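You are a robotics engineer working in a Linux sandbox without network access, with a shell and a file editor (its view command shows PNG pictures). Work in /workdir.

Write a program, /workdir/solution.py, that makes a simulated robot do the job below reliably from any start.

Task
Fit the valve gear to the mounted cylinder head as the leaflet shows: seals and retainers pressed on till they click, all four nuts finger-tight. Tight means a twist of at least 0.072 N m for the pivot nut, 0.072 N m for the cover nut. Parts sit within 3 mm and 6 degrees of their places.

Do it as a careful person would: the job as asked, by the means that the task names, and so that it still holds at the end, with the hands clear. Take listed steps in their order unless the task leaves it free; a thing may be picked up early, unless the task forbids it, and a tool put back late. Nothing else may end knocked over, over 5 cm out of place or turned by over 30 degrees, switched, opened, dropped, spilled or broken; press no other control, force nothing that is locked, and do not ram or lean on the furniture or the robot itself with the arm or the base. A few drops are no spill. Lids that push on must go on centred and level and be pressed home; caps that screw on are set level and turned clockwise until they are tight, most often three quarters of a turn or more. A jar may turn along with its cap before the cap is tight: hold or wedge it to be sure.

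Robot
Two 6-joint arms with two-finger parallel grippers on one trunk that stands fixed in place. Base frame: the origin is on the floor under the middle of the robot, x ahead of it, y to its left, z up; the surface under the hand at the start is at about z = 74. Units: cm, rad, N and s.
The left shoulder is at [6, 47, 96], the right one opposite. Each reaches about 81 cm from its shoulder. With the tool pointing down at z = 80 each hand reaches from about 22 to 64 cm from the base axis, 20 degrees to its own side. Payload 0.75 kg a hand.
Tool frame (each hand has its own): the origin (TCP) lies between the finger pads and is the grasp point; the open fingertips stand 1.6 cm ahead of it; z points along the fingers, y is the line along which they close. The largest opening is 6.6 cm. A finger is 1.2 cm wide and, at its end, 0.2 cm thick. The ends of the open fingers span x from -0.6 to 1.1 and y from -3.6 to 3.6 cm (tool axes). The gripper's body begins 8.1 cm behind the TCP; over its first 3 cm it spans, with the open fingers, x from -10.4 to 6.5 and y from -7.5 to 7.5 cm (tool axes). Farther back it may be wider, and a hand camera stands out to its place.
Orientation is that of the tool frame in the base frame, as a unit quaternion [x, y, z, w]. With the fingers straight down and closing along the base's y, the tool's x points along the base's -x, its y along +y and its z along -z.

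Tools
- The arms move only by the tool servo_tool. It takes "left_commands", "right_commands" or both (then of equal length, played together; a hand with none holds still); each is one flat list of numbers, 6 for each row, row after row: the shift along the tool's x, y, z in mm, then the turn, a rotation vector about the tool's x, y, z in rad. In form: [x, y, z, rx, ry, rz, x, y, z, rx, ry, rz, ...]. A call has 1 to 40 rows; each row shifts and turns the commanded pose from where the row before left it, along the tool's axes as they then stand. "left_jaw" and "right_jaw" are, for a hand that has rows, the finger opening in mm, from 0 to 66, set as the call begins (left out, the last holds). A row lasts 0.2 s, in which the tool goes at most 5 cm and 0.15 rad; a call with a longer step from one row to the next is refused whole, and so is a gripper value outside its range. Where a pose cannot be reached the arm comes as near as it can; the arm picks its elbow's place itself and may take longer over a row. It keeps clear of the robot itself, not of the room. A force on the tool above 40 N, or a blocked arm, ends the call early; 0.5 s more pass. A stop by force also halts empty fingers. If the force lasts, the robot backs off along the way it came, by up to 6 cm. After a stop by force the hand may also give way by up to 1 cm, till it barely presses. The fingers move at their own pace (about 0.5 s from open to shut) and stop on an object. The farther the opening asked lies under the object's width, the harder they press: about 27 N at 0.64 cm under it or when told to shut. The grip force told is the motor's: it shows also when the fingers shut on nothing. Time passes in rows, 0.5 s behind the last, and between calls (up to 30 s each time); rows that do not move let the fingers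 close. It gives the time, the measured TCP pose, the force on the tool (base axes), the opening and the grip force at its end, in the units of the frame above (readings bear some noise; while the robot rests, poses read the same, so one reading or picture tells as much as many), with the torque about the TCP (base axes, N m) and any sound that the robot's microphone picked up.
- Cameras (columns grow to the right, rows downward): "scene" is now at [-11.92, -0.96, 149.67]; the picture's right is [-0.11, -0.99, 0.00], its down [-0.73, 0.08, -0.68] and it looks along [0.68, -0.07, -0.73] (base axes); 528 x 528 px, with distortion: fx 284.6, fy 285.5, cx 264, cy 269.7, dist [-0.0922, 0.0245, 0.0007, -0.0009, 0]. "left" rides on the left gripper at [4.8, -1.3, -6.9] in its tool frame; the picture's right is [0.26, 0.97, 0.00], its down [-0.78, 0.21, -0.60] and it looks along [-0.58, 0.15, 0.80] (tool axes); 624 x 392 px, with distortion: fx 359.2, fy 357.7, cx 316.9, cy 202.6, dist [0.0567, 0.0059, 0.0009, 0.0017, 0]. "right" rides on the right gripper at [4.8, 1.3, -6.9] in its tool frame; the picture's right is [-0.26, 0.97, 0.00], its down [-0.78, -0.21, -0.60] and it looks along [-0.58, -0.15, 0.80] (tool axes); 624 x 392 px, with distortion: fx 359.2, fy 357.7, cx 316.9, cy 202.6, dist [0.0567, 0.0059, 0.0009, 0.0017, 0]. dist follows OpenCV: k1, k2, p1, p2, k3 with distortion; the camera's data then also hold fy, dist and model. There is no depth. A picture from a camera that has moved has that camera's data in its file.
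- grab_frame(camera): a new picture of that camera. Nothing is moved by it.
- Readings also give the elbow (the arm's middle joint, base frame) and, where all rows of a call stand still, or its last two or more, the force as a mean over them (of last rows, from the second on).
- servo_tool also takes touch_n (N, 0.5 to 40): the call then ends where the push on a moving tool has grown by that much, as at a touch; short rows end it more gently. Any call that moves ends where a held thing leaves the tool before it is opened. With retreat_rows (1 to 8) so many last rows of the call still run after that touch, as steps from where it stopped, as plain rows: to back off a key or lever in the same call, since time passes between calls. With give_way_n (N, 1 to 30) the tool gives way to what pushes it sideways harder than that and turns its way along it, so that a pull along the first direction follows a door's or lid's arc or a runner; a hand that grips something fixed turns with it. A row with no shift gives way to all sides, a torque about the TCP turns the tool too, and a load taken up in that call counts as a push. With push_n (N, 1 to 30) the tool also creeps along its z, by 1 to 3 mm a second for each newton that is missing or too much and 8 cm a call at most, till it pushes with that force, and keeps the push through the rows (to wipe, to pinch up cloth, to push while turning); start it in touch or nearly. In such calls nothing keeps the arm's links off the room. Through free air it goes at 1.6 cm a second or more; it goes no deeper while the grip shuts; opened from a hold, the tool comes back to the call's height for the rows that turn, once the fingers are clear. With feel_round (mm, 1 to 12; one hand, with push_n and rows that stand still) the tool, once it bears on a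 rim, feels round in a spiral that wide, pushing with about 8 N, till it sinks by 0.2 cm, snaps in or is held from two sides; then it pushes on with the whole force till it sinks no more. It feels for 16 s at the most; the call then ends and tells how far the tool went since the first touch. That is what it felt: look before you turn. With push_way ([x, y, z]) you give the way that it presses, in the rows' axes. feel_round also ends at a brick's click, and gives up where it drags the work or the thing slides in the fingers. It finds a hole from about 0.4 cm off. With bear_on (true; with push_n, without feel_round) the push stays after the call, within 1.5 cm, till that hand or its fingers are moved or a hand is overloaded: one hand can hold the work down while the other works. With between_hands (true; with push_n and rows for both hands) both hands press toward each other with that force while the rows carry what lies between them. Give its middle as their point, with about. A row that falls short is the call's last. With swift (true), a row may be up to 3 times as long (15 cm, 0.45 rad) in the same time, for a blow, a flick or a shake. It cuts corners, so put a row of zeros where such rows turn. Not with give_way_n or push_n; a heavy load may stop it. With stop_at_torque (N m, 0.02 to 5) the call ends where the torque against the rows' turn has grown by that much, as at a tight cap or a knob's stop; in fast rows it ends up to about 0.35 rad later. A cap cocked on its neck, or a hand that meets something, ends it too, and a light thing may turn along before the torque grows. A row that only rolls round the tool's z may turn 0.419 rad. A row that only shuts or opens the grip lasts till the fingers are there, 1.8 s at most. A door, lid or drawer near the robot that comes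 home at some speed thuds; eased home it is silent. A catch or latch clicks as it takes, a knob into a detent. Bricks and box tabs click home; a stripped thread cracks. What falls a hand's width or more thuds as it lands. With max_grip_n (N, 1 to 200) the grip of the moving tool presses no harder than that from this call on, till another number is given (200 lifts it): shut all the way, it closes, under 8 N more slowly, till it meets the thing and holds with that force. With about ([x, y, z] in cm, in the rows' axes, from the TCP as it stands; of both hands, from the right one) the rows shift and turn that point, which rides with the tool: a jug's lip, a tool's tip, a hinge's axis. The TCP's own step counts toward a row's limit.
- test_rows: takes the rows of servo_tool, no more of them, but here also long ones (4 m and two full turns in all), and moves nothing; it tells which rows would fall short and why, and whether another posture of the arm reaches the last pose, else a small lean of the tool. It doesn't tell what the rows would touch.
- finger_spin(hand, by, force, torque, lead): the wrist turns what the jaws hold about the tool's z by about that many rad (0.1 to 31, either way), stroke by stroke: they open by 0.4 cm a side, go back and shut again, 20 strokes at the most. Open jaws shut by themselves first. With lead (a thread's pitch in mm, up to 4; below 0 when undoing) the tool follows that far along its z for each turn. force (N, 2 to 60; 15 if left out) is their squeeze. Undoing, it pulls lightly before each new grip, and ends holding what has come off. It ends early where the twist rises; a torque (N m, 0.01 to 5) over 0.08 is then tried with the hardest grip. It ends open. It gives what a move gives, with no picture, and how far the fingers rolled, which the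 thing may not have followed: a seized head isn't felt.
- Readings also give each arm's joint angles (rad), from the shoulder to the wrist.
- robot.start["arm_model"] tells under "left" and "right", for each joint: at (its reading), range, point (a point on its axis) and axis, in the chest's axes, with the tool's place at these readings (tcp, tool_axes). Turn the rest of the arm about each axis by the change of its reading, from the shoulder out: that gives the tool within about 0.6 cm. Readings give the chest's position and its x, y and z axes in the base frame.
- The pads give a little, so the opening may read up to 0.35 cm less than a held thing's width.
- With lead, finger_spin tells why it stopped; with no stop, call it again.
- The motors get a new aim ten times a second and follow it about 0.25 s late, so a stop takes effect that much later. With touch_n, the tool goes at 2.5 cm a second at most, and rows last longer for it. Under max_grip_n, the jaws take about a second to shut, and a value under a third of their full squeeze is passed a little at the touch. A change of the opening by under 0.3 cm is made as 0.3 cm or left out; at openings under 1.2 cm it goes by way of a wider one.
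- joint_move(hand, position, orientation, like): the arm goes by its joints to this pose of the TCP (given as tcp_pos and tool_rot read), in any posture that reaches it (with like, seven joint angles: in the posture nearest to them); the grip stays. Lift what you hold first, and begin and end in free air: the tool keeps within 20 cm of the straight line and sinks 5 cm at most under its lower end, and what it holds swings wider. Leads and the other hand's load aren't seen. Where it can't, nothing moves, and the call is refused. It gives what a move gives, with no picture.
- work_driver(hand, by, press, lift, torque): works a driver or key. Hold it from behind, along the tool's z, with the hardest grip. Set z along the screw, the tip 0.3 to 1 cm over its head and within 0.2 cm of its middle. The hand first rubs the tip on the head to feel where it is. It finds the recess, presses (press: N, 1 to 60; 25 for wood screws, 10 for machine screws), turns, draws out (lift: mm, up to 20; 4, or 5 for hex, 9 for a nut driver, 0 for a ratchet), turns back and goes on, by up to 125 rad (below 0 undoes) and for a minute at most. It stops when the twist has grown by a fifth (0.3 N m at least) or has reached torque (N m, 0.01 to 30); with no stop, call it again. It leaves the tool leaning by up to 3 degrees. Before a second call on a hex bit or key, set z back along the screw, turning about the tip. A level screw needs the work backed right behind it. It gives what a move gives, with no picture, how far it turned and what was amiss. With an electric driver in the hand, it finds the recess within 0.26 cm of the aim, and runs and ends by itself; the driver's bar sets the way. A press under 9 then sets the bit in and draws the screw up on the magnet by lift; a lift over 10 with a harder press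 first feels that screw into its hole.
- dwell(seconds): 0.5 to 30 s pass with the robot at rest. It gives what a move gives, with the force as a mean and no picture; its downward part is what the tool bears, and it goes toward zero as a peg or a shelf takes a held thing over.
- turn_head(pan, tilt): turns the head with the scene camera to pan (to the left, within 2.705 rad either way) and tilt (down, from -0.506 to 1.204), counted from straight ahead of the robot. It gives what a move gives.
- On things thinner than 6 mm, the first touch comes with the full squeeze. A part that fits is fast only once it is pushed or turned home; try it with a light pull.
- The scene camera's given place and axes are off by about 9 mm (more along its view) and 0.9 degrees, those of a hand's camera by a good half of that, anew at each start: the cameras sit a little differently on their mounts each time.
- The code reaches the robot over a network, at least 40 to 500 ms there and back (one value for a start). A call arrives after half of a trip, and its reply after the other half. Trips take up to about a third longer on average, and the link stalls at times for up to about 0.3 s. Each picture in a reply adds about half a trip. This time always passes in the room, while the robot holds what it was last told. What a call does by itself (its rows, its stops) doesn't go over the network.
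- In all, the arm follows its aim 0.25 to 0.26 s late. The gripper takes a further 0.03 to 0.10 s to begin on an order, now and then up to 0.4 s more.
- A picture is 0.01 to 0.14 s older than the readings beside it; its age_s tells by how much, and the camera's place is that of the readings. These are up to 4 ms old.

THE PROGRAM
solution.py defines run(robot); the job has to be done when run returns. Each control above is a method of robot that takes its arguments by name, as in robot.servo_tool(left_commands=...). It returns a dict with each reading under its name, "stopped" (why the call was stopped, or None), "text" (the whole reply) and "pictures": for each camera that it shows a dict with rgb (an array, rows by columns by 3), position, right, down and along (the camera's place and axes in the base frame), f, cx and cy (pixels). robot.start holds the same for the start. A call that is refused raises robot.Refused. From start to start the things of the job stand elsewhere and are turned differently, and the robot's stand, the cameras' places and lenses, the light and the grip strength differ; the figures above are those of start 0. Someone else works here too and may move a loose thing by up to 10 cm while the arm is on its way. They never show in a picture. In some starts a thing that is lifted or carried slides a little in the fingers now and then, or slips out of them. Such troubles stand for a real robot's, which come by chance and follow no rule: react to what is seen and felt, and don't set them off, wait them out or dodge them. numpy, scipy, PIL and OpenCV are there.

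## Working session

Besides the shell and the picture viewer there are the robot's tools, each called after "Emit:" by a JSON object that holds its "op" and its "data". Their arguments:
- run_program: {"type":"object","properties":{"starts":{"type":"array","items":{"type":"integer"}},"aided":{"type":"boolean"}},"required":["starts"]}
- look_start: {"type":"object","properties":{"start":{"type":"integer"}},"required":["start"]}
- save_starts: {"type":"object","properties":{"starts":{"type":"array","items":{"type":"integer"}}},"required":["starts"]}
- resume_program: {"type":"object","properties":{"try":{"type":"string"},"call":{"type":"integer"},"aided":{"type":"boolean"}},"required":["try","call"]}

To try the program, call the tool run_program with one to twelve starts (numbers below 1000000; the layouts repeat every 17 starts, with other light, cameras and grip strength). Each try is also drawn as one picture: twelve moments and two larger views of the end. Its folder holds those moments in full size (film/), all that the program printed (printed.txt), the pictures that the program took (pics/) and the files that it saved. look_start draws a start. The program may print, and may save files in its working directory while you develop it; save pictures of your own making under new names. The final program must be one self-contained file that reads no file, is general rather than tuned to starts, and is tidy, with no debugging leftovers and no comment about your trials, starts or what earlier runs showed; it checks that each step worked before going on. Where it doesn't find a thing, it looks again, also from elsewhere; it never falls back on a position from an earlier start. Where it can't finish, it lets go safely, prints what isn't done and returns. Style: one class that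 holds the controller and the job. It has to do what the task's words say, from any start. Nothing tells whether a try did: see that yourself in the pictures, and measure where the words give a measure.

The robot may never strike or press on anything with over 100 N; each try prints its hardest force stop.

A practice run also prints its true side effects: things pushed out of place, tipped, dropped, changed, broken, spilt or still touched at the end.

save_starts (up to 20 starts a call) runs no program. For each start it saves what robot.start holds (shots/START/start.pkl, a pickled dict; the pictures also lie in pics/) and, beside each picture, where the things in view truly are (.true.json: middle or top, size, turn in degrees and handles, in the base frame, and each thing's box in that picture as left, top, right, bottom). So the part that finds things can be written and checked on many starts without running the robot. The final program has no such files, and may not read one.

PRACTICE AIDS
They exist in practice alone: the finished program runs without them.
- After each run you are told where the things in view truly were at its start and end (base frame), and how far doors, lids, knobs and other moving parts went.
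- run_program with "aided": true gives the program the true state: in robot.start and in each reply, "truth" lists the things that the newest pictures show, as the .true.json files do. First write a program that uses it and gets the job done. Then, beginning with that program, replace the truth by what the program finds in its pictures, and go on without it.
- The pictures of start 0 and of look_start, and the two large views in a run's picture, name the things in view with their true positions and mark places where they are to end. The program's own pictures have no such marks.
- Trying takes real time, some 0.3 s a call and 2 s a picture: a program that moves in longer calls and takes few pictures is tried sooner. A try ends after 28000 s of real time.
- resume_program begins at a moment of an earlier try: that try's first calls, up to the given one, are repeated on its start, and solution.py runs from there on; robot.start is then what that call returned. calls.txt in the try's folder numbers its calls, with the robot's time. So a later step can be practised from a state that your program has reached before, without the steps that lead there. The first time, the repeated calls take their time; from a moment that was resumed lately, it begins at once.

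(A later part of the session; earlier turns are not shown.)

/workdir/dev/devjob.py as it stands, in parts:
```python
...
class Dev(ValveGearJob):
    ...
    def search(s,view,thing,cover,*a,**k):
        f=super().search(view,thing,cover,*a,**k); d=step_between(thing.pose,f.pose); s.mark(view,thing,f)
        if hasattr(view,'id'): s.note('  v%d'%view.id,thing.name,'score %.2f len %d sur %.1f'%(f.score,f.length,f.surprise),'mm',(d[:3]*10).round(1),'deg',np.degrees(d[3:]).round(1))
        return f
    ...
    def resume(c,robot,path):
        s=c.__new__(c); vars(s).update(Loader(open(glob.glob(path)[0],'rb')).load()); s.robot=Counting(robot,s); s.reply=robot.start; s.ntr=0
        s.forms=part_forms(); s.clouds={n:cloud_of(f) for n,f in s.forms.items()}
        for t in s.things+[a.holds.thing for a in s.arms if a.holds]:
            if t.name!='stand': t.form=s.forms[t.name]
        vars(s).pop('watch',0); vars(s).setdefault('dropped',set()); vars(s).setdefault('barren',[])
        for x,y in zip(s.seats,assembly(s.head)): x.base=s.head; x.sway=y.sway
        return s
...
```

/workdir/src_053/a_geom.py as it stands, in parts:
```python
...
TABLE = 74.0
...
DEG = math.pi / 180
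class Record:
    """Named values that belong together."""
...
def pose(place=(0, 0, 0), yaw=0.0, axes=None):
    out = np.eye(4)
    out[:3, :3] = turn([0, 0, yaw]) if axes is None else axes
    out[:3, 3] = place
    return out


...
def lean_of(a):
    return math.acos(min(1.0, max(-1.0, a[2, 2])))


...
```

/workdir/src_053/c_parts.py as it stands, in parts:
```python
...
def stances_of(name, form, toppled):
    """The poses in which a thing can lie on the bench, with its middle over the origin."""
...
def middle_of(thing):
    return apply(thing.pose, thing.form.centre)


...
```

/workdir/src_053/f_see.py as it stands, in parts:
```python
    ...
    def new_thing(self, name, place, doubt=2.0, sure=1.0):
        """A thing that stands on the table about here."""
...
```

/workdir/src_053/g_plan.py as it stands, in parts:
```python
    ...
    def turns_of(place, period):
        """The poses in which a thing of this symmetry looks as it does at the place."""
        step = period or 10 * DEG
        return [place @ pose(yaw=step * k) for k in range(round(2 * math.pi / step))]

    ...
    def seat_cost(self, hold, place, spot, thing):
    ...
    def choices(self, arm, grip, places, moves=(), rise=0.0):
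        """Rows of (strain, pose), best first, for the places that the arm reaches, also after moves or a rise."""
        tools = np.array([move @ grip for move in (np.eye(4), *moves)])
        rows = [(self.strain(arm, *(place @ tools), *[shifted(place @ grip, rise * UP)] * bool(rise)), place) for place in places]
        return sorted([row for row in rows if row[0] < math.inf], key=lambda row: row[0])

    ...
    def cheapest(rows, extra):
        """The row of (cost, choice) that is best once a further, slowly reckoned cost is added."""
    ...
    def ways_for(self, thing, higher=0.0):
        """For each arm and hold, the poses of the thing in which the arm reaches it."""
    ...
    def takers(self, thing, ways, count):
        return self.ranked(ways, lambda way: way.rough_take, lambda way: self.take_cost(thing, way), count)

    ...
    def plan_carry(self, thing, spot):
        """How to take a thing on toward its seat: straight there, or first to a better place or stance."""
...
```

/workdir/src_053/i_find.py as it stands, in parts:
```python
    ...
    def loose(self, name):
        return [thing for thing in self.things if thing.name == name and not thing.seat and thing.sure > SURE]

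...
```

```bash
cd /workdir; cat > /tmp/w13.py <<'E'
import os; os.environ['OMP_NUM_THREADS']='1'
import sys; sys.path.insert(0,'/workdir/dev'); exec(open('/workdir/dev/devjob.py').read())
os.chdir('/tmp')
J=Dev.resume(Record(start={'clock':0}),'/workdir/runs/%s/ck_%s.pkl'%tuple(sys.argv[1:3])); J.note=lambda *a:print('   ',*[np.round(x,2) if isinstance(x,(float,np.ndarray)) else x for x in a])
print([(t.name,middle_of(t).round(1).tolist()) for t in J.things if not t.seat])
spot=J.seats[int(sys.argv[3])]
if len(sys.argv)>4:
    x,y,yaw=map(float,sys.argv[4:7]); J.things.append(J.new_thing('rod',pose([x,y,TABLE],yaw*DEG+math.pi/2)@stances_of('rod',J.forms['rod'],True)[0]))
for thing in J.loose(spot.name):
    ways=J.ways_for(thing); print(middle_of(thing),thing.pose[:3,2],'reach',sum(bool(w.taking) for w in ways),'takers',[(round(c,1),w.arm.name,round(180-lean_of(w.hold.place)/DEG),w.hold.kind[3]) for c,w in J.takers(thing,ways,14)])
    ends=J.turns_of(J.head.pose@spot.place,0)
    print(' fit',[(w.arm.name[0],round(180-lean_of(w.hold.place)/DEG),w.hold.kind[3],round(c,1)) for w in ways for c in [J.cheapest(J.choices(w.arm,w.hold.place,ends,(),spot.entry+1.3-spot.place[2,3]),lambda at:J.seat_cost(w.hold,at,spot,thing))[0]] if c<math.inf and lean_of(w.hold.place)<145*DEG])
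    t0=time.time(); p=J.plan_carry(thing,spot); print('plan',p and (p.cost,p.final),time.time()-t0)
E
python3 /tmp/w13.py 053_start120 08 8; python3 /tmp/w13.py 053_start126 07 7 36.5 -4.9 70;  grep -n "lying\|rod" runs/053_start126/log.txt | sed -n 1,3p | cut -c1-200; sed -n 395,421p runs/053_start126/log.txt | cut -c1-200
```

```text
[('head', [51.0, 21.6, 82.0]), ('leaflet', [75.1, 14.3, 86.9]), ('stand', [41.0, 43.6, 79.6]), ('rocker', [43.5, 11.8, 74.5]), ('sticks', [53.6, 0.8, 74.4]), ('cover nut', [37.1, 5.2, 74.5]), ('cover', [59.5, 54.5, 77.5]), ('cover nut', [28.6, -7.5, 74.5]), ('gasket', [54.3, 3.9, 74.6]), ('rocker', [60.1, 25.9, 74.5]), ('pivot nut', [53.5, 36.1, 74.6]), ('pivot nut', [32.1, 50.4, 74.6]), ('rod', [48.6, 45.9, 74.1])]
[48.58 45.89 74.09] [-1.   -0.01 -0.  ] reach 30 takers []
 fit [('l', 35, 0, np.float64(0.9)), ('l', 35, 1, np.float64(0.8)), ('l', 40, 0, np.float64(1.1)), ('l', 40, 1, np.float64(1.0)), ('l', 45, 0, np.float64(1.2)), ('l', 45, 1, np.float64(1.2)), ('l', 50, 0, np.float64(1.2)), ('l', 50, 1, np.float64(1.3)), ('l', 55, 0, np.float64(1.5)), ('l', 55, 1, np.float64(1.7)), ('l', 60, 0, np.float64(1.6)), ('l', 60, 1, np.float64(1.8)), ('l', 65, 0, np.float64(1.9)), ('l', 65, 1, np.float64(2.1)), ('l', 70, 0, np.float64(2.1)), ('l', 70, 1, np.float64(2.4)), ('l', 75, 0, np.float64(2.3)), ('l', 75, 1, np.float64(2.5))]
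plan None 2.0373010635375977
[('head', [50.4, -7.7, 82.0]), ('leaflet', [74.3, -15.1, 86.7]), ('sticks', [53.3, -28.2, 74.4]), ('rocker', [37.6, -41.9, 74.5]), ('stand', [40.2, 14.3, 79.6]), ('rod', [40.2, 16.3, 79.8]), ('rod', [40.2, 12.3, 79.8]), ('gasket', [53.0, -29.0, 74.8]), ('cover nut', [48.1, -40.9, 74.5]), ('pivot nut', [29.8, -16.1, 74.6]), ('rocker', [37.1, 0.7, 74.5]), ('cover nut', [59.9, -19.0, 74.5]), ('pivot nut', [59.2, -9.0, 74.6]), ('cover', [55.8, 16.8, 77.5])]
[40.19 16.28 79.85] [0. 0. 1.] reach 48 takers [(np.float64(0.0), 'left', 0, 0), (np.float64(0.0), 'left', 0, 1), (np.float64(0.1), 'left', 5, 1), (np.float64(0.1), 'left', 5, 0), (np.float64(0.2), 'left', 10, 1), (np.float64(0.2), 'left', 10, 0), (np.float64(0.3), 'left', 15, 0), (np.float64(0.3), 'left', 15, 1), (np.float64(0.4), 'left', 20, 1), (np.float64(0.4), 'left', 20, 0), (np.float64(0.5), 'left', 25, 1), (np.float64(0.5), 'left', 25, 0), (np.float64(0.6), 'left', 30, 0), (np.float64(0.6), 'left', 30, 1)]
 fit [('l', 35, 0, np.float64(3.9)), ('l', 40, 0, np.float64(2.6)), ('l', 40, 1, np.float64(3.0)), ('l', 45, 0, np.float64(3.0)), ('l', 45, 1, np.float64(3.3)), ('l', 50, 0, np.float64(3.5)), ('l', 50, 1, np.float64(3.6)), ('l', 55, 0, np.float64(3.2)), ('l', 55, 1, np.float64(3.3)), ('l', 60, 0, np.float64(3.4)), ('l', 60, 1, np.float64(3.4)), ('l', 65, 0, np.float64(3.5)), ('l', 65, 1, np.float64(3.5)), ('l', 70, 0, np.float64(3.7)), ('l', 70, 1, np.float64(3.7)), ('l', 75, 0, np.float64(3.8)), ('l', 75, 1, np.float64(3.8)), ('r', 35, 0, np.float64(1.4)), ('r', 35, 1, np.float64(1.3)), ('r', 40, 0, np.float64(1.5)), ('r', 40, 1, np.float64(1.5)), ('r', 45, 0, np.float64(1.6)), ('r', 45, 1, np.float64(1.6)), ('r', 50, 0, np.float64(1.6)), ('r', 50, 1, np.float64(1.7)), ('r', 55, 0,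 np.float64(1.6)), ('r', 55, 1, np.float64(1.5)), ('r', 60, 0, np.float64(1.6)), ('r', 60, 1, np.float64(1.5)), ('r', 65, 0, np.float64(1.6)), ('r', 65, 1, np.float64(1.5)), ('r', 70, 0, np.float64(1.8)), ('r', 70, 1, np.float64(1.6)), ('r', 75, 0, np.float64(2.8)), ('r', 75, 1, np.float64(2.6))]
plan (np.float64(4.247922389840627), True) 2.671832799911499
[40.22 12.28 79.85] [0. 0. 1.] reach 52 takers [(np.float64(0.0), 'left', 0, 0), (np.float64(0.0), 'left', 0, 1), (np.float64(0.1), 'left', 5, 1), (np.float64(0.1), 'left', 5, 0), (np.float64(0.2), 'left', 10, 1), (np.float64(0.2), 'left', 10, 0), (np.float64(0.3), 'left', 15, 1), (np.float64(0.3), 'left', 15, 0), (np.float64(0.4), 'left', 20, 1), (np.float64(0.4), 'left', 20, 0), (np.float64(0.5), 'left', 25, 1), (np.float64(0.5), 'left', 25, 0), (np.float64(0.6), 'left', 30, 1), (np.float64(0.6), 'left', 30, 0)]
 fit [('l', 35, 0, np.float64(3.9)), ('l', 40, 0, np.float64(2.6)), ('l', 40, 1, np.float64(3.0)), ('l', 45, 0, np.float64(3.0)), ('l', 45, 1, np.float64(3.3)), ('l', 50, 0, np.float64(3.5)), ('l', 50, 1, np.float64(3.6)), ('l', 55, 0, np.float64(3.2)), ('l', 55, 1, np.float64(3.3)), ('l', 60, 0, np.float64(3.4)), ('l', 60, 1, np.float64(3.4)), ('l', 65, 0, np.float64(3.5)), ('l', 65, 1, np.float64(3.5)), ('l', 70, 0, np.float64(3.7)), ('l', 70, 1, np.float64(3.7)), ('l', 75, 0, np.float64(3.8)), ('l', 75, 1, np.float64(3.8)), ('r', 35, 0, np.float64(1.4)), ('r', 35, 1, np.float64(1.3)), ('r', 40, 0, np.float64(1.5)), ('r', 40, 1, np.float64(1.5)), ('r', 45, 0, np.float64(1.6)), ('r', 45, 1, np.float64(1.6)), ('r', 50, 0, np.float64(1.6)), ('r', 50, 1, np.float64(1.7)), ('r', 55, 0, np.float64(1.6)), ('r', 55, 1, np.float64(1.5)), ('r', 60, 0, np.float64(1.6)), ('r', 60, 1, np.float64(1.5)), ('r', 65, 0, np.float64(1.6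)), ('r', 65, 1, np.float64(1.5)), ('r', 70, 0, np.float64(1.8)), ('r', 70, 1, np.float64(1.6)), ('r', 75, 0, np.float64(2.8)), ('r', 75, 1, np.float64(2.6))]
plan (np.float64(2.5105468236782373), True) 2.226478099822998
[36.5 -4.9 74.3] [0.34 0.94 0.  ] reach 60 takers []
 fit [('l', 35, 0, np.float64(3.9)), ('l', 40, 0, np.float64(2.6)), ('l', 40, 1, np.float64(3.0)), ('l', 45, 0, np.float64(3.0)), ('l', 45, 1, np.float64(3.3)), ('l', 50, 0, np.float64(3.5)), ('l', 50, 1, np.float64(3.6)), ('l', 55, 0, np.float64(3.2)), ('l', 55, 1, np.float64(3.3)), ('l', 60, 0, np.float64(3.4)), ('l', 60, 1, np.float64(3.4)), ('l', 65, 0, np.float64(3.5)), ('l', 65, 1, np.float64(3.5)), ('l', 70, 0, np.float64(3.7)), ('l', 70, 1, np.float64(3.7)), ('l', 75, 0, np.float64(3.8)), ('l', 75, 1, np.float64(3.8)), ('r', 35, 0, np.float64(1.4)), ('r', 35, 1, np.float64(1.3)), ('r', 40, 0, np.float64(1.5)), ('r', 40, 1, np.float64(1.5)), ('r', 45, 0, np.float64(1.6)), ('r', 45, 1, np.float64(1.6)), ('r', 50, 0, np.float64(1.6)), ('r', 50, 1, np.float64(1.7)), ('r', 55, 0, np.float64(1.6)), ('r', 55, 1, np.float64(1.5)), ('r', 60, 0, np.float64(1.6)), ('r', 60, 1, np.float64(1.5)), ('r', 65, 0, np.float64(1.6)), ('r', 65, 1, np.float64(1.5)), ('r', 70, 0, np.float64(1.8)), ('r', 70, 1, np.float64(1.6)), ('r', 75, 0, np.float64(2.8)), ('r', 75, 1, np.float64(2.6))]
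plan None 4.47824501991272
15:82 #24 explored right 823.7 {'seal': 2, 'spring': 2, 'rod': 2, 'rocker': 1, 'pivot nut': 2, 'gasket': 1, 'cover': 1}
18:88 #26 explored right 714.05 {'seal': 1, 'spring': 1, 'rod': 2, 'pivot nut': 2, 'gasket': 1}
52:177 #53 THINGS [('head', 1.0), ('leaflet', 1.0), ('sticks', np.float64(0.95)), ('rocker', np.float64(1.07)), ('retainer', np.float64(1.09)), ('stand', 1.0), ('seal', np.float64(1.04)), ('spring', n
902 #407 explored right 92.06 {}
902 #407   after TRUE [13.3 -5.   0. ] yaw 140 tilt 0 expected [13.52 -5.36]
902 #407   shove option 1.5 -45 0.32
902 #407 SHOVE pivot nut [ 63.23 -12.62] [ 1.89 -1.86  0.  ] right rod 36.26 False
902 #407   before TRUE [13.3 -5.   0. ] yaw 140 tilt 0
914 #409   v110 rod score 0.85 len 38 sur 1.2 mm [ 3.2  1.7 -0.1] deg [ 0.9 -1.9 -0.2]
914 #409     swung score 0.90 len 42 [ 9.4  4.4 -1.1] [ 2.4 -5.2 -0.2]
914 #409   v110 pivot nut score 0.00 len 0 sur 0.0 mm [0. 0. 0.] deg [0. 0. 0.]
914 #409   v110 head score 0.00 len 0 sur 0.0 mm [0. 0. 0.] deg [0. 0. 0.]
914 #409 WATCH 0.33 0.12
919 #411   v111 head score 0.74 len 242 sur 0.6 mm [-0.3 -0.  -0.3] deg [ 0.   0.2 -0.1]
919 #412   v112 rod score 0.90 len 41 sur 0.4 mm [ 0.4  0.1 -0.1] deg [ 0.  -0.3 -0. ]
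919 #412     swung score 0.90 len 41 [ 0.4  0.1 -0.1] [ 0.  -0.3 -0. ]
919 #412   v112 head score 0.00 len 0 sur 0.0 mm [0. 0. 0.] deg [0. 0. 0.]
919 #412   v111 rod score 0.85 len 55 sur 1.2 mm [-3.1 -2.4  0.4] deg [-1.1  1.4 -0. ]
919 #412     swung score 0.85 len 55 [-3.1 -2.4  0.4] [-1.1  1.4 -0. ]
919 #412     crossed 0.9 0.85 55.26 [-3.39 -1.34  1.37 -0.67  1.74 -0.35]
940 #420   v113 rod score 0.78 len 40 sur 1.1 mm [ 0.  -0.5 -2.3] deg [-1.3  0.4 -0.2]
940 #420     swung score 0.86 len 52 [ -2.2  -0.3 -18.6] [-8.4  3.9  1. ]
940 #420   v113 head score 0.78 len 254 sur 1.1 mm [ 0.5 -1.4  0.2] deg [-0.3 -0.1  0.2]
940 #420    finds [('pivot nut', 0.95, 0)]
940 #420 explored right 92.96 {}
940 #420   after TRUE [14.7 -6.2  0. ] yaw 146 tilt 0 expected [14.56 -6.48]
940 #421   v114 rod score 0.89 len 49 sur 0.7 mm [0.  0.4 1.3] deg [ 0.8 -0.2  0.1]
940 #421     swung score 0.89 len 49 [0.  0.4 1.3] [ 0.8 -0.2  0.1]
955 #426 TROUBLE no hand can take the rod
955 #426 CHECKPOINT t02 call 426
```

```bash
cd /workdir; grep -n "def " src/i_find.py; grep -n "new_thing" src/i_find.py; python3 - <<'E'
import re
s=open('/workdir/src/i_find.py').read()
for n in ('scan','loose','seek','needed','wanted','look_for_lost'):
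    m=re.search(r'    def %s\(.*?(?=\n    def |\n    @|\Z)'%n,s,re.S); print(m[0])
E
```

```text
4:    def spot_in_scene(self, view, name, places, spread, reach):
13:    def find_head(self):
35:    def learn_arm(self, arm):
57:    def coverage(self, view):
66:    def list_lookouts(self):
79:    def explore(self, interest, enough, looks):
97:    def read_colours(self, view):
114:    def proposals(self, view, name, free):
127:    def judge(self, view, name, found, free):
144:    def detect(self, view, name, stance, point, free, others):
160:    def detect_all(self, view, names):
180:    def unknown_in(self, view):
187:    def cup_shows(self, view, place):
196:    def weigh_stances(self, view, thing):
211:    def likeliest_stance(self, thing, views):
221:    def trace_rod(self, rod, views):
234:        def worth(place, view, spread, tries):
250:    def examine(self, thing, first):
267:    def strays(self):
271:    def loose(self, name):
274:    def needed(self):
277:    def wanted(self):
282:    def clash(self, first, second):
290:    def admit(self, new):
298:    def scan(self, view):
322:    def find_rods(self, view):
330:    def survey(self):
334:    def look_for_lost(self):
341:    def seek(self, name):
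349:    def get_ready(self):
30:        self.head = self.new_thing("head", place)
32:        self.things = [self.head] + [self.new_thing("leaflet", board.pose)] * (board.score > 0.55)
150:        spread = np.maximum(self.new_thing(name, stance, 1.0).spread, [0, 0, 0.25, 0.015, 0.015, 0])
219:        return self.new_thing(thing.name, best[1].rest, 0.5, sure)
246:        found = self.new_thing("rod", place, 0.5, sorted(f.sure for f in fits)[-min(2, len(fits))])
296:            self.things.append(self.new_thing("stand", new.pose, 0.7) if new.name == "rack" and new.sure > SURE else new)
304:        finds = [self.new_thing(found.name, found.rest, 0.7, found.sure) for found in self.detect_all(view, names)]
    def scan(self, view):
        """Brings the list of things on the bench up to date with a view; returns the finds that need a closer look."""
        self.sight(view, self.head, 0.55)
        names, rods, doubtful = [*self.needed(), "sticks"], self.wanted()["rod"], []
        if rods and not any(thing.name == "stand" for thing in self.things):
            names, self.forms["rack"] = names + ["rack"], stand_form((2, -2)[:rods])
        finds = [self.new_thing(found.name, found.rest, 0.7, found.sure) for found in self.detect_all(view, names)]
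        self.note("   finds", [(t.name, round(float(t.sure), 2), round(lean_of(t.pose) / DEG)) for t in finds])
        for thing in self.strays():
            points = apply(thing.pose, thing.form.corners)
            plain = sees(view, points, self.blockers(view, thing), 0.3).all() and norm(points[0] - view.pose[:3, 3]) < 38
            found = any(new.name == thing.name and norm(middle_of(new) - middle_of(thing)) < 1.2 for new in finds)
            if plain and not found and not has_toppled(thing):
                thing.sure *= 0.7
                if thing.sure < 0.5:
                    self.forget(thing)
        for new in finds:
            if new.name not in self.dropped or new.name not in TOPPLED:
                self.admit(new)
            elif not any(self.clash(new, thing) for thing in self.loose(new.name)):
                doubtful += [new] * bool(new.sure > SURE - 0.07 or new.name == "rod")
        self.find_rods(view)
        return doubtful

    def loose(self, name):
        return [thing for thing in self.things if thing.name == name and not thing.seat and thing.sure > SURE]

    def seek(self, name):
        """Makes sure that a loose part of this kind is known, if need be by looking all over the bench."""
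        self.look_for_lost()
        self.explore(np.ones(self.table[..., 0].size), lambda _: self.loose(name), 14)
        if not self.loose(name):
            self.dropped.add(name)
            raise Trouble(f"the {name} is nowhere to be seen")

    def needed(self):
        return collections.Counter(spot.name for spot in self.seats if not spot.part)

    def wanted(self):
        """How many parts of each kind are still to be found."""
        held = collections.Counter(arm.holds.thing.name for arm in self.arms if arm.holds)
        return self.needed() - held - collections.Counter({name: len(self.loose(name)) for name in self.needed()})

    def look_for_lost(self):
        """Looks round the place where something was lost, till all parts are accounted for."""
        if self.lost_at is not None:
            interest = np.exp(-np.sum((self.table - self.lost_at)[..., :2] ** 2, -1).ravel() / 150) + 0.02
            self.lost_at = None
            self.explore(interest, lambda _: not self.wanted(), 6)
```

```bash
cd /workdir; sed -n 144,160p src/i_find.py; sed -n 196,297p src/i_find.py; sed -n 322,330p src/i_find.py
```

```text
    def detect(self, view, name, stance, point, free, others):
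        """The best fit of a thing that lies in this stance near a point of the bench, with how sure it is."""
        form, height = self.forms[name], apply(stance, self.forms[name].centre)[2]
        period = PERIOD[name] if abs(stance[2, 2]) > 0.99 else 2 * math.pi
        places = [pose(point, yaw) @ stance for yaw in np.arange(0, period or 0.1, min(15 * DEG, 1.0 / form.radius))]
        reach = (0.4 + 0.5 * form.radius) * view.f / norm(point - view.pose[:3, 3])
        spread = np.maximum(self.new_thing(name, stance, 1.0).spread, [0, 0, 0.25, 0.015, 0.015, 0])
        best = Record(name=name, sure=0.0)
        for start in sweep(view, form, places, reach, others, keep=2 + len(places) // 6):
            middle = on_plane(view, project(view, apply(start, form.centre)), TABLE + height)
            guess = pose(middle - height * UP, yaw_of(start @ inv(stance))) @ stance
            found = fit(view, form, guess, spread, others, reach=5, tries=12)
            found.rest = pose([*apply(found.pose, form.centre)[:2], TABLE], yaw_of(found.pose @ inv(stance))) @ stance
            best = max(best, self.judge(view, name, found, free), key=lambda f: f.sure)
        return best

    def detect_all(self, view, names):
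    def weigh_stances(self, view, thing):
        """The best fit of a part in each way that it can lie, with the weight that a view gives to it."""
        self.read_colours(view)
        name, others, middle = thing.name, self.blockers(view, thing), middle_of(thing) * [1, 1, 0] + TABLE * UP
        free = self.unknown_in(view)
        points = [middle] + [point for point in self.proposals(view, name, free) if norm(point - middle) < 2.0][:1]
        finds = [max((self.detect(view, name, stance, point, free, others) for point in points), key=lambda f: f.sure)
                 for stance in stances_of(name, thing.form, True)]
        region = swell(np.any([found.mask for found in finds if found.sure] + [~free & free], 0), 2) & free
        for found in finds:
            found.weight = found.sure and found.sure * explained(view, outline(view, thing.form, found.pose, others), region)
            if name == "rocker" and found.sure:
                found.weight *= 0.4 + self.cup_shows(view, found.pose)
        return finds

    def likeliest_stance(self, thing, views):
        """The toppled or upright part that these views show best."""
        rounds = [self.weigh_stances(view, thing) for view in views]
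        best, sure = (0.0, thing), max([found.sure for finds in rounds for found in finds], default=thing.sure)
        for finds in zip(*rounds):
            middles = [apply(found.rest, thing.form.centre) for found in finds if found.sure] or [0.0]
            weight = sum(f.weight for f in finds) / (1 + 2 * max(norm(middles[0] - middles[-1]) - 0.5, 0) ** 2)
            best = max(best, (weight, max(finds, key=lambda f: f.sure)), key=lambda row: row[0])
        return self.new_thing(thing.name, best[1].rest, 0.5, sure)

    def trace_rod(self, rod, views):
        """Of the rods that the first view shows on the same line, flat, raised or leaning, the one that all views show best."""
        middle, along, half = middle_of(rod), rod.pose[:3, 2], rod.form.centre[2]
        ray = views[0].pose[:3, 3] - middle
        pivot, places = unit(np.cross(along, ray)), []
        for shift in np.arange(-4, 4.1, 1.0):
            places += [shifted(rod.pose, shift * along + ray * height / ray[2]) for height in (0, 0.9, 3.4)]
            for side, angle in itertools.product((1, -1), np.arange(4, 50, 4) * DEG):
                axes = turn(pivot * (side * angle + (side < 0) * math.pi)) @ rod.pose[:3, :3]
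                places.append(pose(middle + (shift - side * half) * along, axes=axes))
        for view in views:
            self.read_colours(view)

        def worth(place, view, spread, tries):
            found = fit(view, rod.form, place, spread, self.blockers(view, Record(form=rod.form, pose=place)), 6, tries=tries)
            inner = mask_of(view, rod.form, found.pose, -0.04) & view.open
            found.sure = found.score / usual_score("rod", place) * min(view.tints["steel"][inner].sum() / (0.3 * inner.sum() + 1), 1)
            found.worth = (found.sure - 0.6) * found.length * norm(place[:3, 3] - view.pose[:3, 3])
            return found

        spread = np.array([0.2, 0.2, 0.15, 0.025, 0.025, 0.025])
        rows = [[worth(place, view, spread, 4) for view in views] for place in places]
        place, fits = max(zip(places, rows), key=lambda row: sum(f.worth for f in row[1]) * (0.9 + 0.1 * (row[0][2, 2] < 0.02)))
        info = np.diag(spread ** -2) + sum(f.info for f in fits)
        place = nudged(place, np.linalg.solve(info, sum(f.info @ step_between(place, f.measured) for f in fits)))
        found = self.new_thing("rod", place, 0.5, sorted(f.sure for f in fits)[-min(2, len(fits))])
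        found.spread[2:] = 0.1, 0.03, 0.03, 0.1
        return found

    def examine(self, thing, first):
        """Looks from two more sides at what may be a toppled part, and notes it as it lies."""
        if any(name == thing.name and norm(point - middle_of(thing)) < 2.0 for name, point in self.barren):
            return
        views = []
        for arm, tool in self.side_views(thing)[:2]:
            self.travel(arm, tool, 6.6)
            views.append(self.look(arm))
            self.sight(views[-1], self.head, 0.55)
        found = self.trace_rod(thing, [first, *views]) if thing.name == "rod" else self.likeliest_stance(thing, views)
        self.note("   examined", thing.name, middle_of(thing), middle_of(found), found.sure, lean_of(found.pose) / DEG, self.true_near(thing.name, thing.pose))
        if found.sure > SURE - 0.08:
            found.sure = max(found.sure, SURE + 0.03)
            self.admit(found)
        else:
            self.barren.append((thing.name, middle_of(thing)))

    def strays(self):
        """The things that lie on the bench by themselves."""
        return [thing for thing in self.things if thing.name in LOOKS and not thing.seat and not thing.base]

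    def loose(self, name):
        return [thing for thing in self.things if thing.name == name and not thing.seat and thing.sure > SURE]

    def needed(self):
        return collections.Counter(spot.name for spot in self.seats if not spot.part)

    def wanted(self):
        """How many parts of each kind are still to be found."""
        held = collections.Counter(arm.holds.thing.name for arm in self.arms if arm.holds)
        return self.needed() - held - collections.Counter({name: len(self.loose(name)) for name in self.needed()})

    def clash(self, first, second):
        """Whether two things cannot both be where they are believed to be."""
        apart = norm((middle_of(first) - middle_of(second))[:2])
        if first.name == second.name and (first.name in BIG or apart < 1.1):
            return True
        return ({first.name, second.name} != {"gasket", "sticks"}
                and gap_to(first.form, apply(inv(first.pose) @ second.pose, self.clouds[second.name])) < -0.05)

    def admit(self, new):
        """Adds a thing to the list, unless a surer one is in its way."""
        rivals = [thing for thing in self.strays() if self.clash(new, thing)]
        if all(new.sure > rival.sure for rival in rivals):
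            for rival in rivals:
                self.forget(rival)
            self.things.append(self.new_thing("stand", new.pose, 0.7) if new.name == "rack" and new.sure > SURE else new)

    def find_rods(self, view):
        """Notes the rods that a view shows in the stand."""
        for hole in self.free_holes():
            place = hole.base.pose @ hole.place
            found = fit(view, self.forms["rod"], place, [0.2, 0.2, 0.2, 0.02, 0.02, 0.001], [(self.forms["stand"], hole.base.pose)])
            if self.wanted()["rod"] and found.score > 0.55 + 0.1 * min(self.shunned["rod"], 2) and found.length > 16:
                self.leave_on(hole, hole.place)

    def survey(self):
```

```bash
cd /workdir; python3 - <<'E'
import glob,re,collections
D=collections.defaultdict(set)
for f in sorted(glob.glob('runs/04[4-9]*/log.txt')+glob.glob('runs/05*/log.txt')):
    st=int(re.search(r'start(\d+)',f)[1])
    for l in open(f):
        m=re.search(r'PLAN (rocker|pivot nut|cover nut) \[(.*?)\] (\w+) (t\d+) (\w).* c([\d.]+) (.*)',l)
        if m and float(m[6])>4: D[st%17].add((m[1],tuple(round(float(x)) for x in m[2].split()),m[3][0],m[4],float(m[6]),'STAGE' in m[7],st))
for k in sorted(D): print(k,sorted(D[k]))
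E
cat /tmp/w11.py; cat dev/shovetest.py | head -40
```

```text
2 [('pivot nut', (55, 15), 'l', 't10', 5.4, True, 121), ('pivot nut', (55, 15), 'l', 't10', 5.5, True, 70), ('pivot nut', (55, 15), 'l', 't10', 5.5, True, 87)]
3 [('pivot nut', (35, -22), 'r', 't0', 4.4, True, 88), ('pivot nut', (54, 15), 'l', 't25', 5.5, True, 88), ('pivot nut', (54, 15), 'l', 't30', 5.4, False, 88)]
5 [('pivot nut', (48, 1), 'l', 't25', 4.4, True, 124), ('pivot nut', (48, 1), 'l', 't25', 4.5, True, 90)]
7 [('pivot nut', (62, -14), 'r', 't40', 4.1, False, 75)]
8 [('rocker', (60, -2), 'r', 't40', 8.4, True, 127), ('rocker', (61, -3), 'r', 't35', 9.4, True, 93), ('rocker', (61, -2), 'r', 't35', 11.0, True, 110), ('rocker', (61, -2), 'r', 't40', 10.2, True, 110)]
9 [('cover nut', (50, 11), 'l', 't0', 4.4, True, 77), ('pivot nut', (68, -17), 'r', 't35', 6.1, True, 77)]
10 [('pivot nut', (54, 14), 'l', 't0', 4.2, True, 112), ('pivot nut', (54, 14), 'l', 't0', 4.3, True, 95)]
11 [('pivot nut', (43, -7), 'r', 't30', 4.4, False, 96), ('rocker', (57, -3), 'r', 't35', 4.4, True, 96)]
13 [('rocker', (62, -17), 'r', 't25', 4.7, True, 115)]
14 [('cover nut', (57, -2), 'l', 't45', 6.0, True, 82), ('pivot nut', (62, -20), 'r', 't50', 6.0, False, 116), ('rocker', (44, -26), 'r', 't20', 7.0, True, 116)]
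16 [('pivot nut', (50, 30), 'l', 't0', 5.1, True, 84), ('pivot nut', (50, 30), 'l', 't0', 5.1, True, 118), ('rocker', (39, 11), 'l', 't0', 5.0, True, 84), ('rocker', (39, 11), 'l', 't0', 5.4, True, 118), ('rocker', (52, 9), 'l', 't35', 4.7, True, 84), ('rocker', (52, 9), 'l', 't35', 4.9, True, 118)]
import os; os.environ['OMP_NUM_THREADS']='1'
import sys; sys.path.insert(0,'/workdir/dev'); exec(open('/workdir/dev/devjob.py').read())
os.chdir('/tmp')
J=Dev.resume(Record(start={'clock':0}),'/workdir/runs/053_start127/ck_07.pkl'); J.note=lambda *a:0
print(J.head.pose[:2,3],yaw_of(J.head.pose)/DEG,[(t.name,t.pose[:2,3].round(1).tolist()) for t in J.things if not t.seat])
thing=max(J.loose('rocker'),key=lambda t:t.pose[0,3]); print(yaw_of(thing.pose)/DEG)
J.things=[t for t in J.things if t is not thing]
G=grips_of
def grips_of(name):
    if name!='rocker': return G(name)
    return [(0,0,.22,w+s*DEG,1.7,0) for w in(0,math.pi) for s in (0,-15,15,-30,30)]+[(-1.8,0,.22,0,1.05,1)]
for yaw in (71,):
  for x,y in ((59.2,-1.3),(60.4,-2.2),(61.7,-3.2),(60,-4),(61,-5),(62,-6),(60,-6),(59,-7),(59,-5)):
    t=J.new_thing('rocker',pose([x,y,74],yaw*DEG)); ways=J.ways_for(t)
    best={}
    for c,w in J.takers(t,ways,30): best.setdefault((w.arm.name[0],w.hold.kind[0],round(w.hold.kind[2]/DEG)),(round(float(c),1),round(180-lean_of(w.hold.place)/DEG)))
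    print(yaw,x,y,best)
exec(open('/workdir/dev/plantest.py').read().split("if __name__")[0])
for k in map(int,sys.argv[1:]):
    J=setup(k); print('== layout',k,J.head.pose[:2,3]); T0=time.time()
    for name in dict.fromkeys(s.name for s in J.seats):
        spot=[s for s in J.seats if s.name==name][-1]
        if name in('rod','gasket'): continue
        for thing in J.loose(name):
            for leg in range(7):
                if J.within_reach(thing,spot,thing.pose): break
                t0=time.time(); opts=[]; J.note=lambda *a:opts.append('%.1f/%d/%.1f'%a[1:]); all_=J.things
                gone=[s.name for s in J.seats[:min(J.seats.index(spot),7)] if s.name!=name]; J.things=[t for t in all_ if t.name not in gone]
                p=J.plan_shove(thing,spot); J.things=all_
                print('  ',name,(thing.pose-J.head.pose)[:2,3].round(1),'%.0fs'%(time.time()-t0),opts[:6],p and (p.arm.name,'rod' if p.load else 'fingers',round(180-lean_of(p.grip)/DEG),'AB'[int(p.grip[2,0]>0)],p.shift[:2].round(1)),flush=True)
                if p is None: break
                thing.pose=shifted(thing.pose,p.shift-.8*unit(p.shift))
    print('  total %.0f s'%(time.time()-T0),flush=True)
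```

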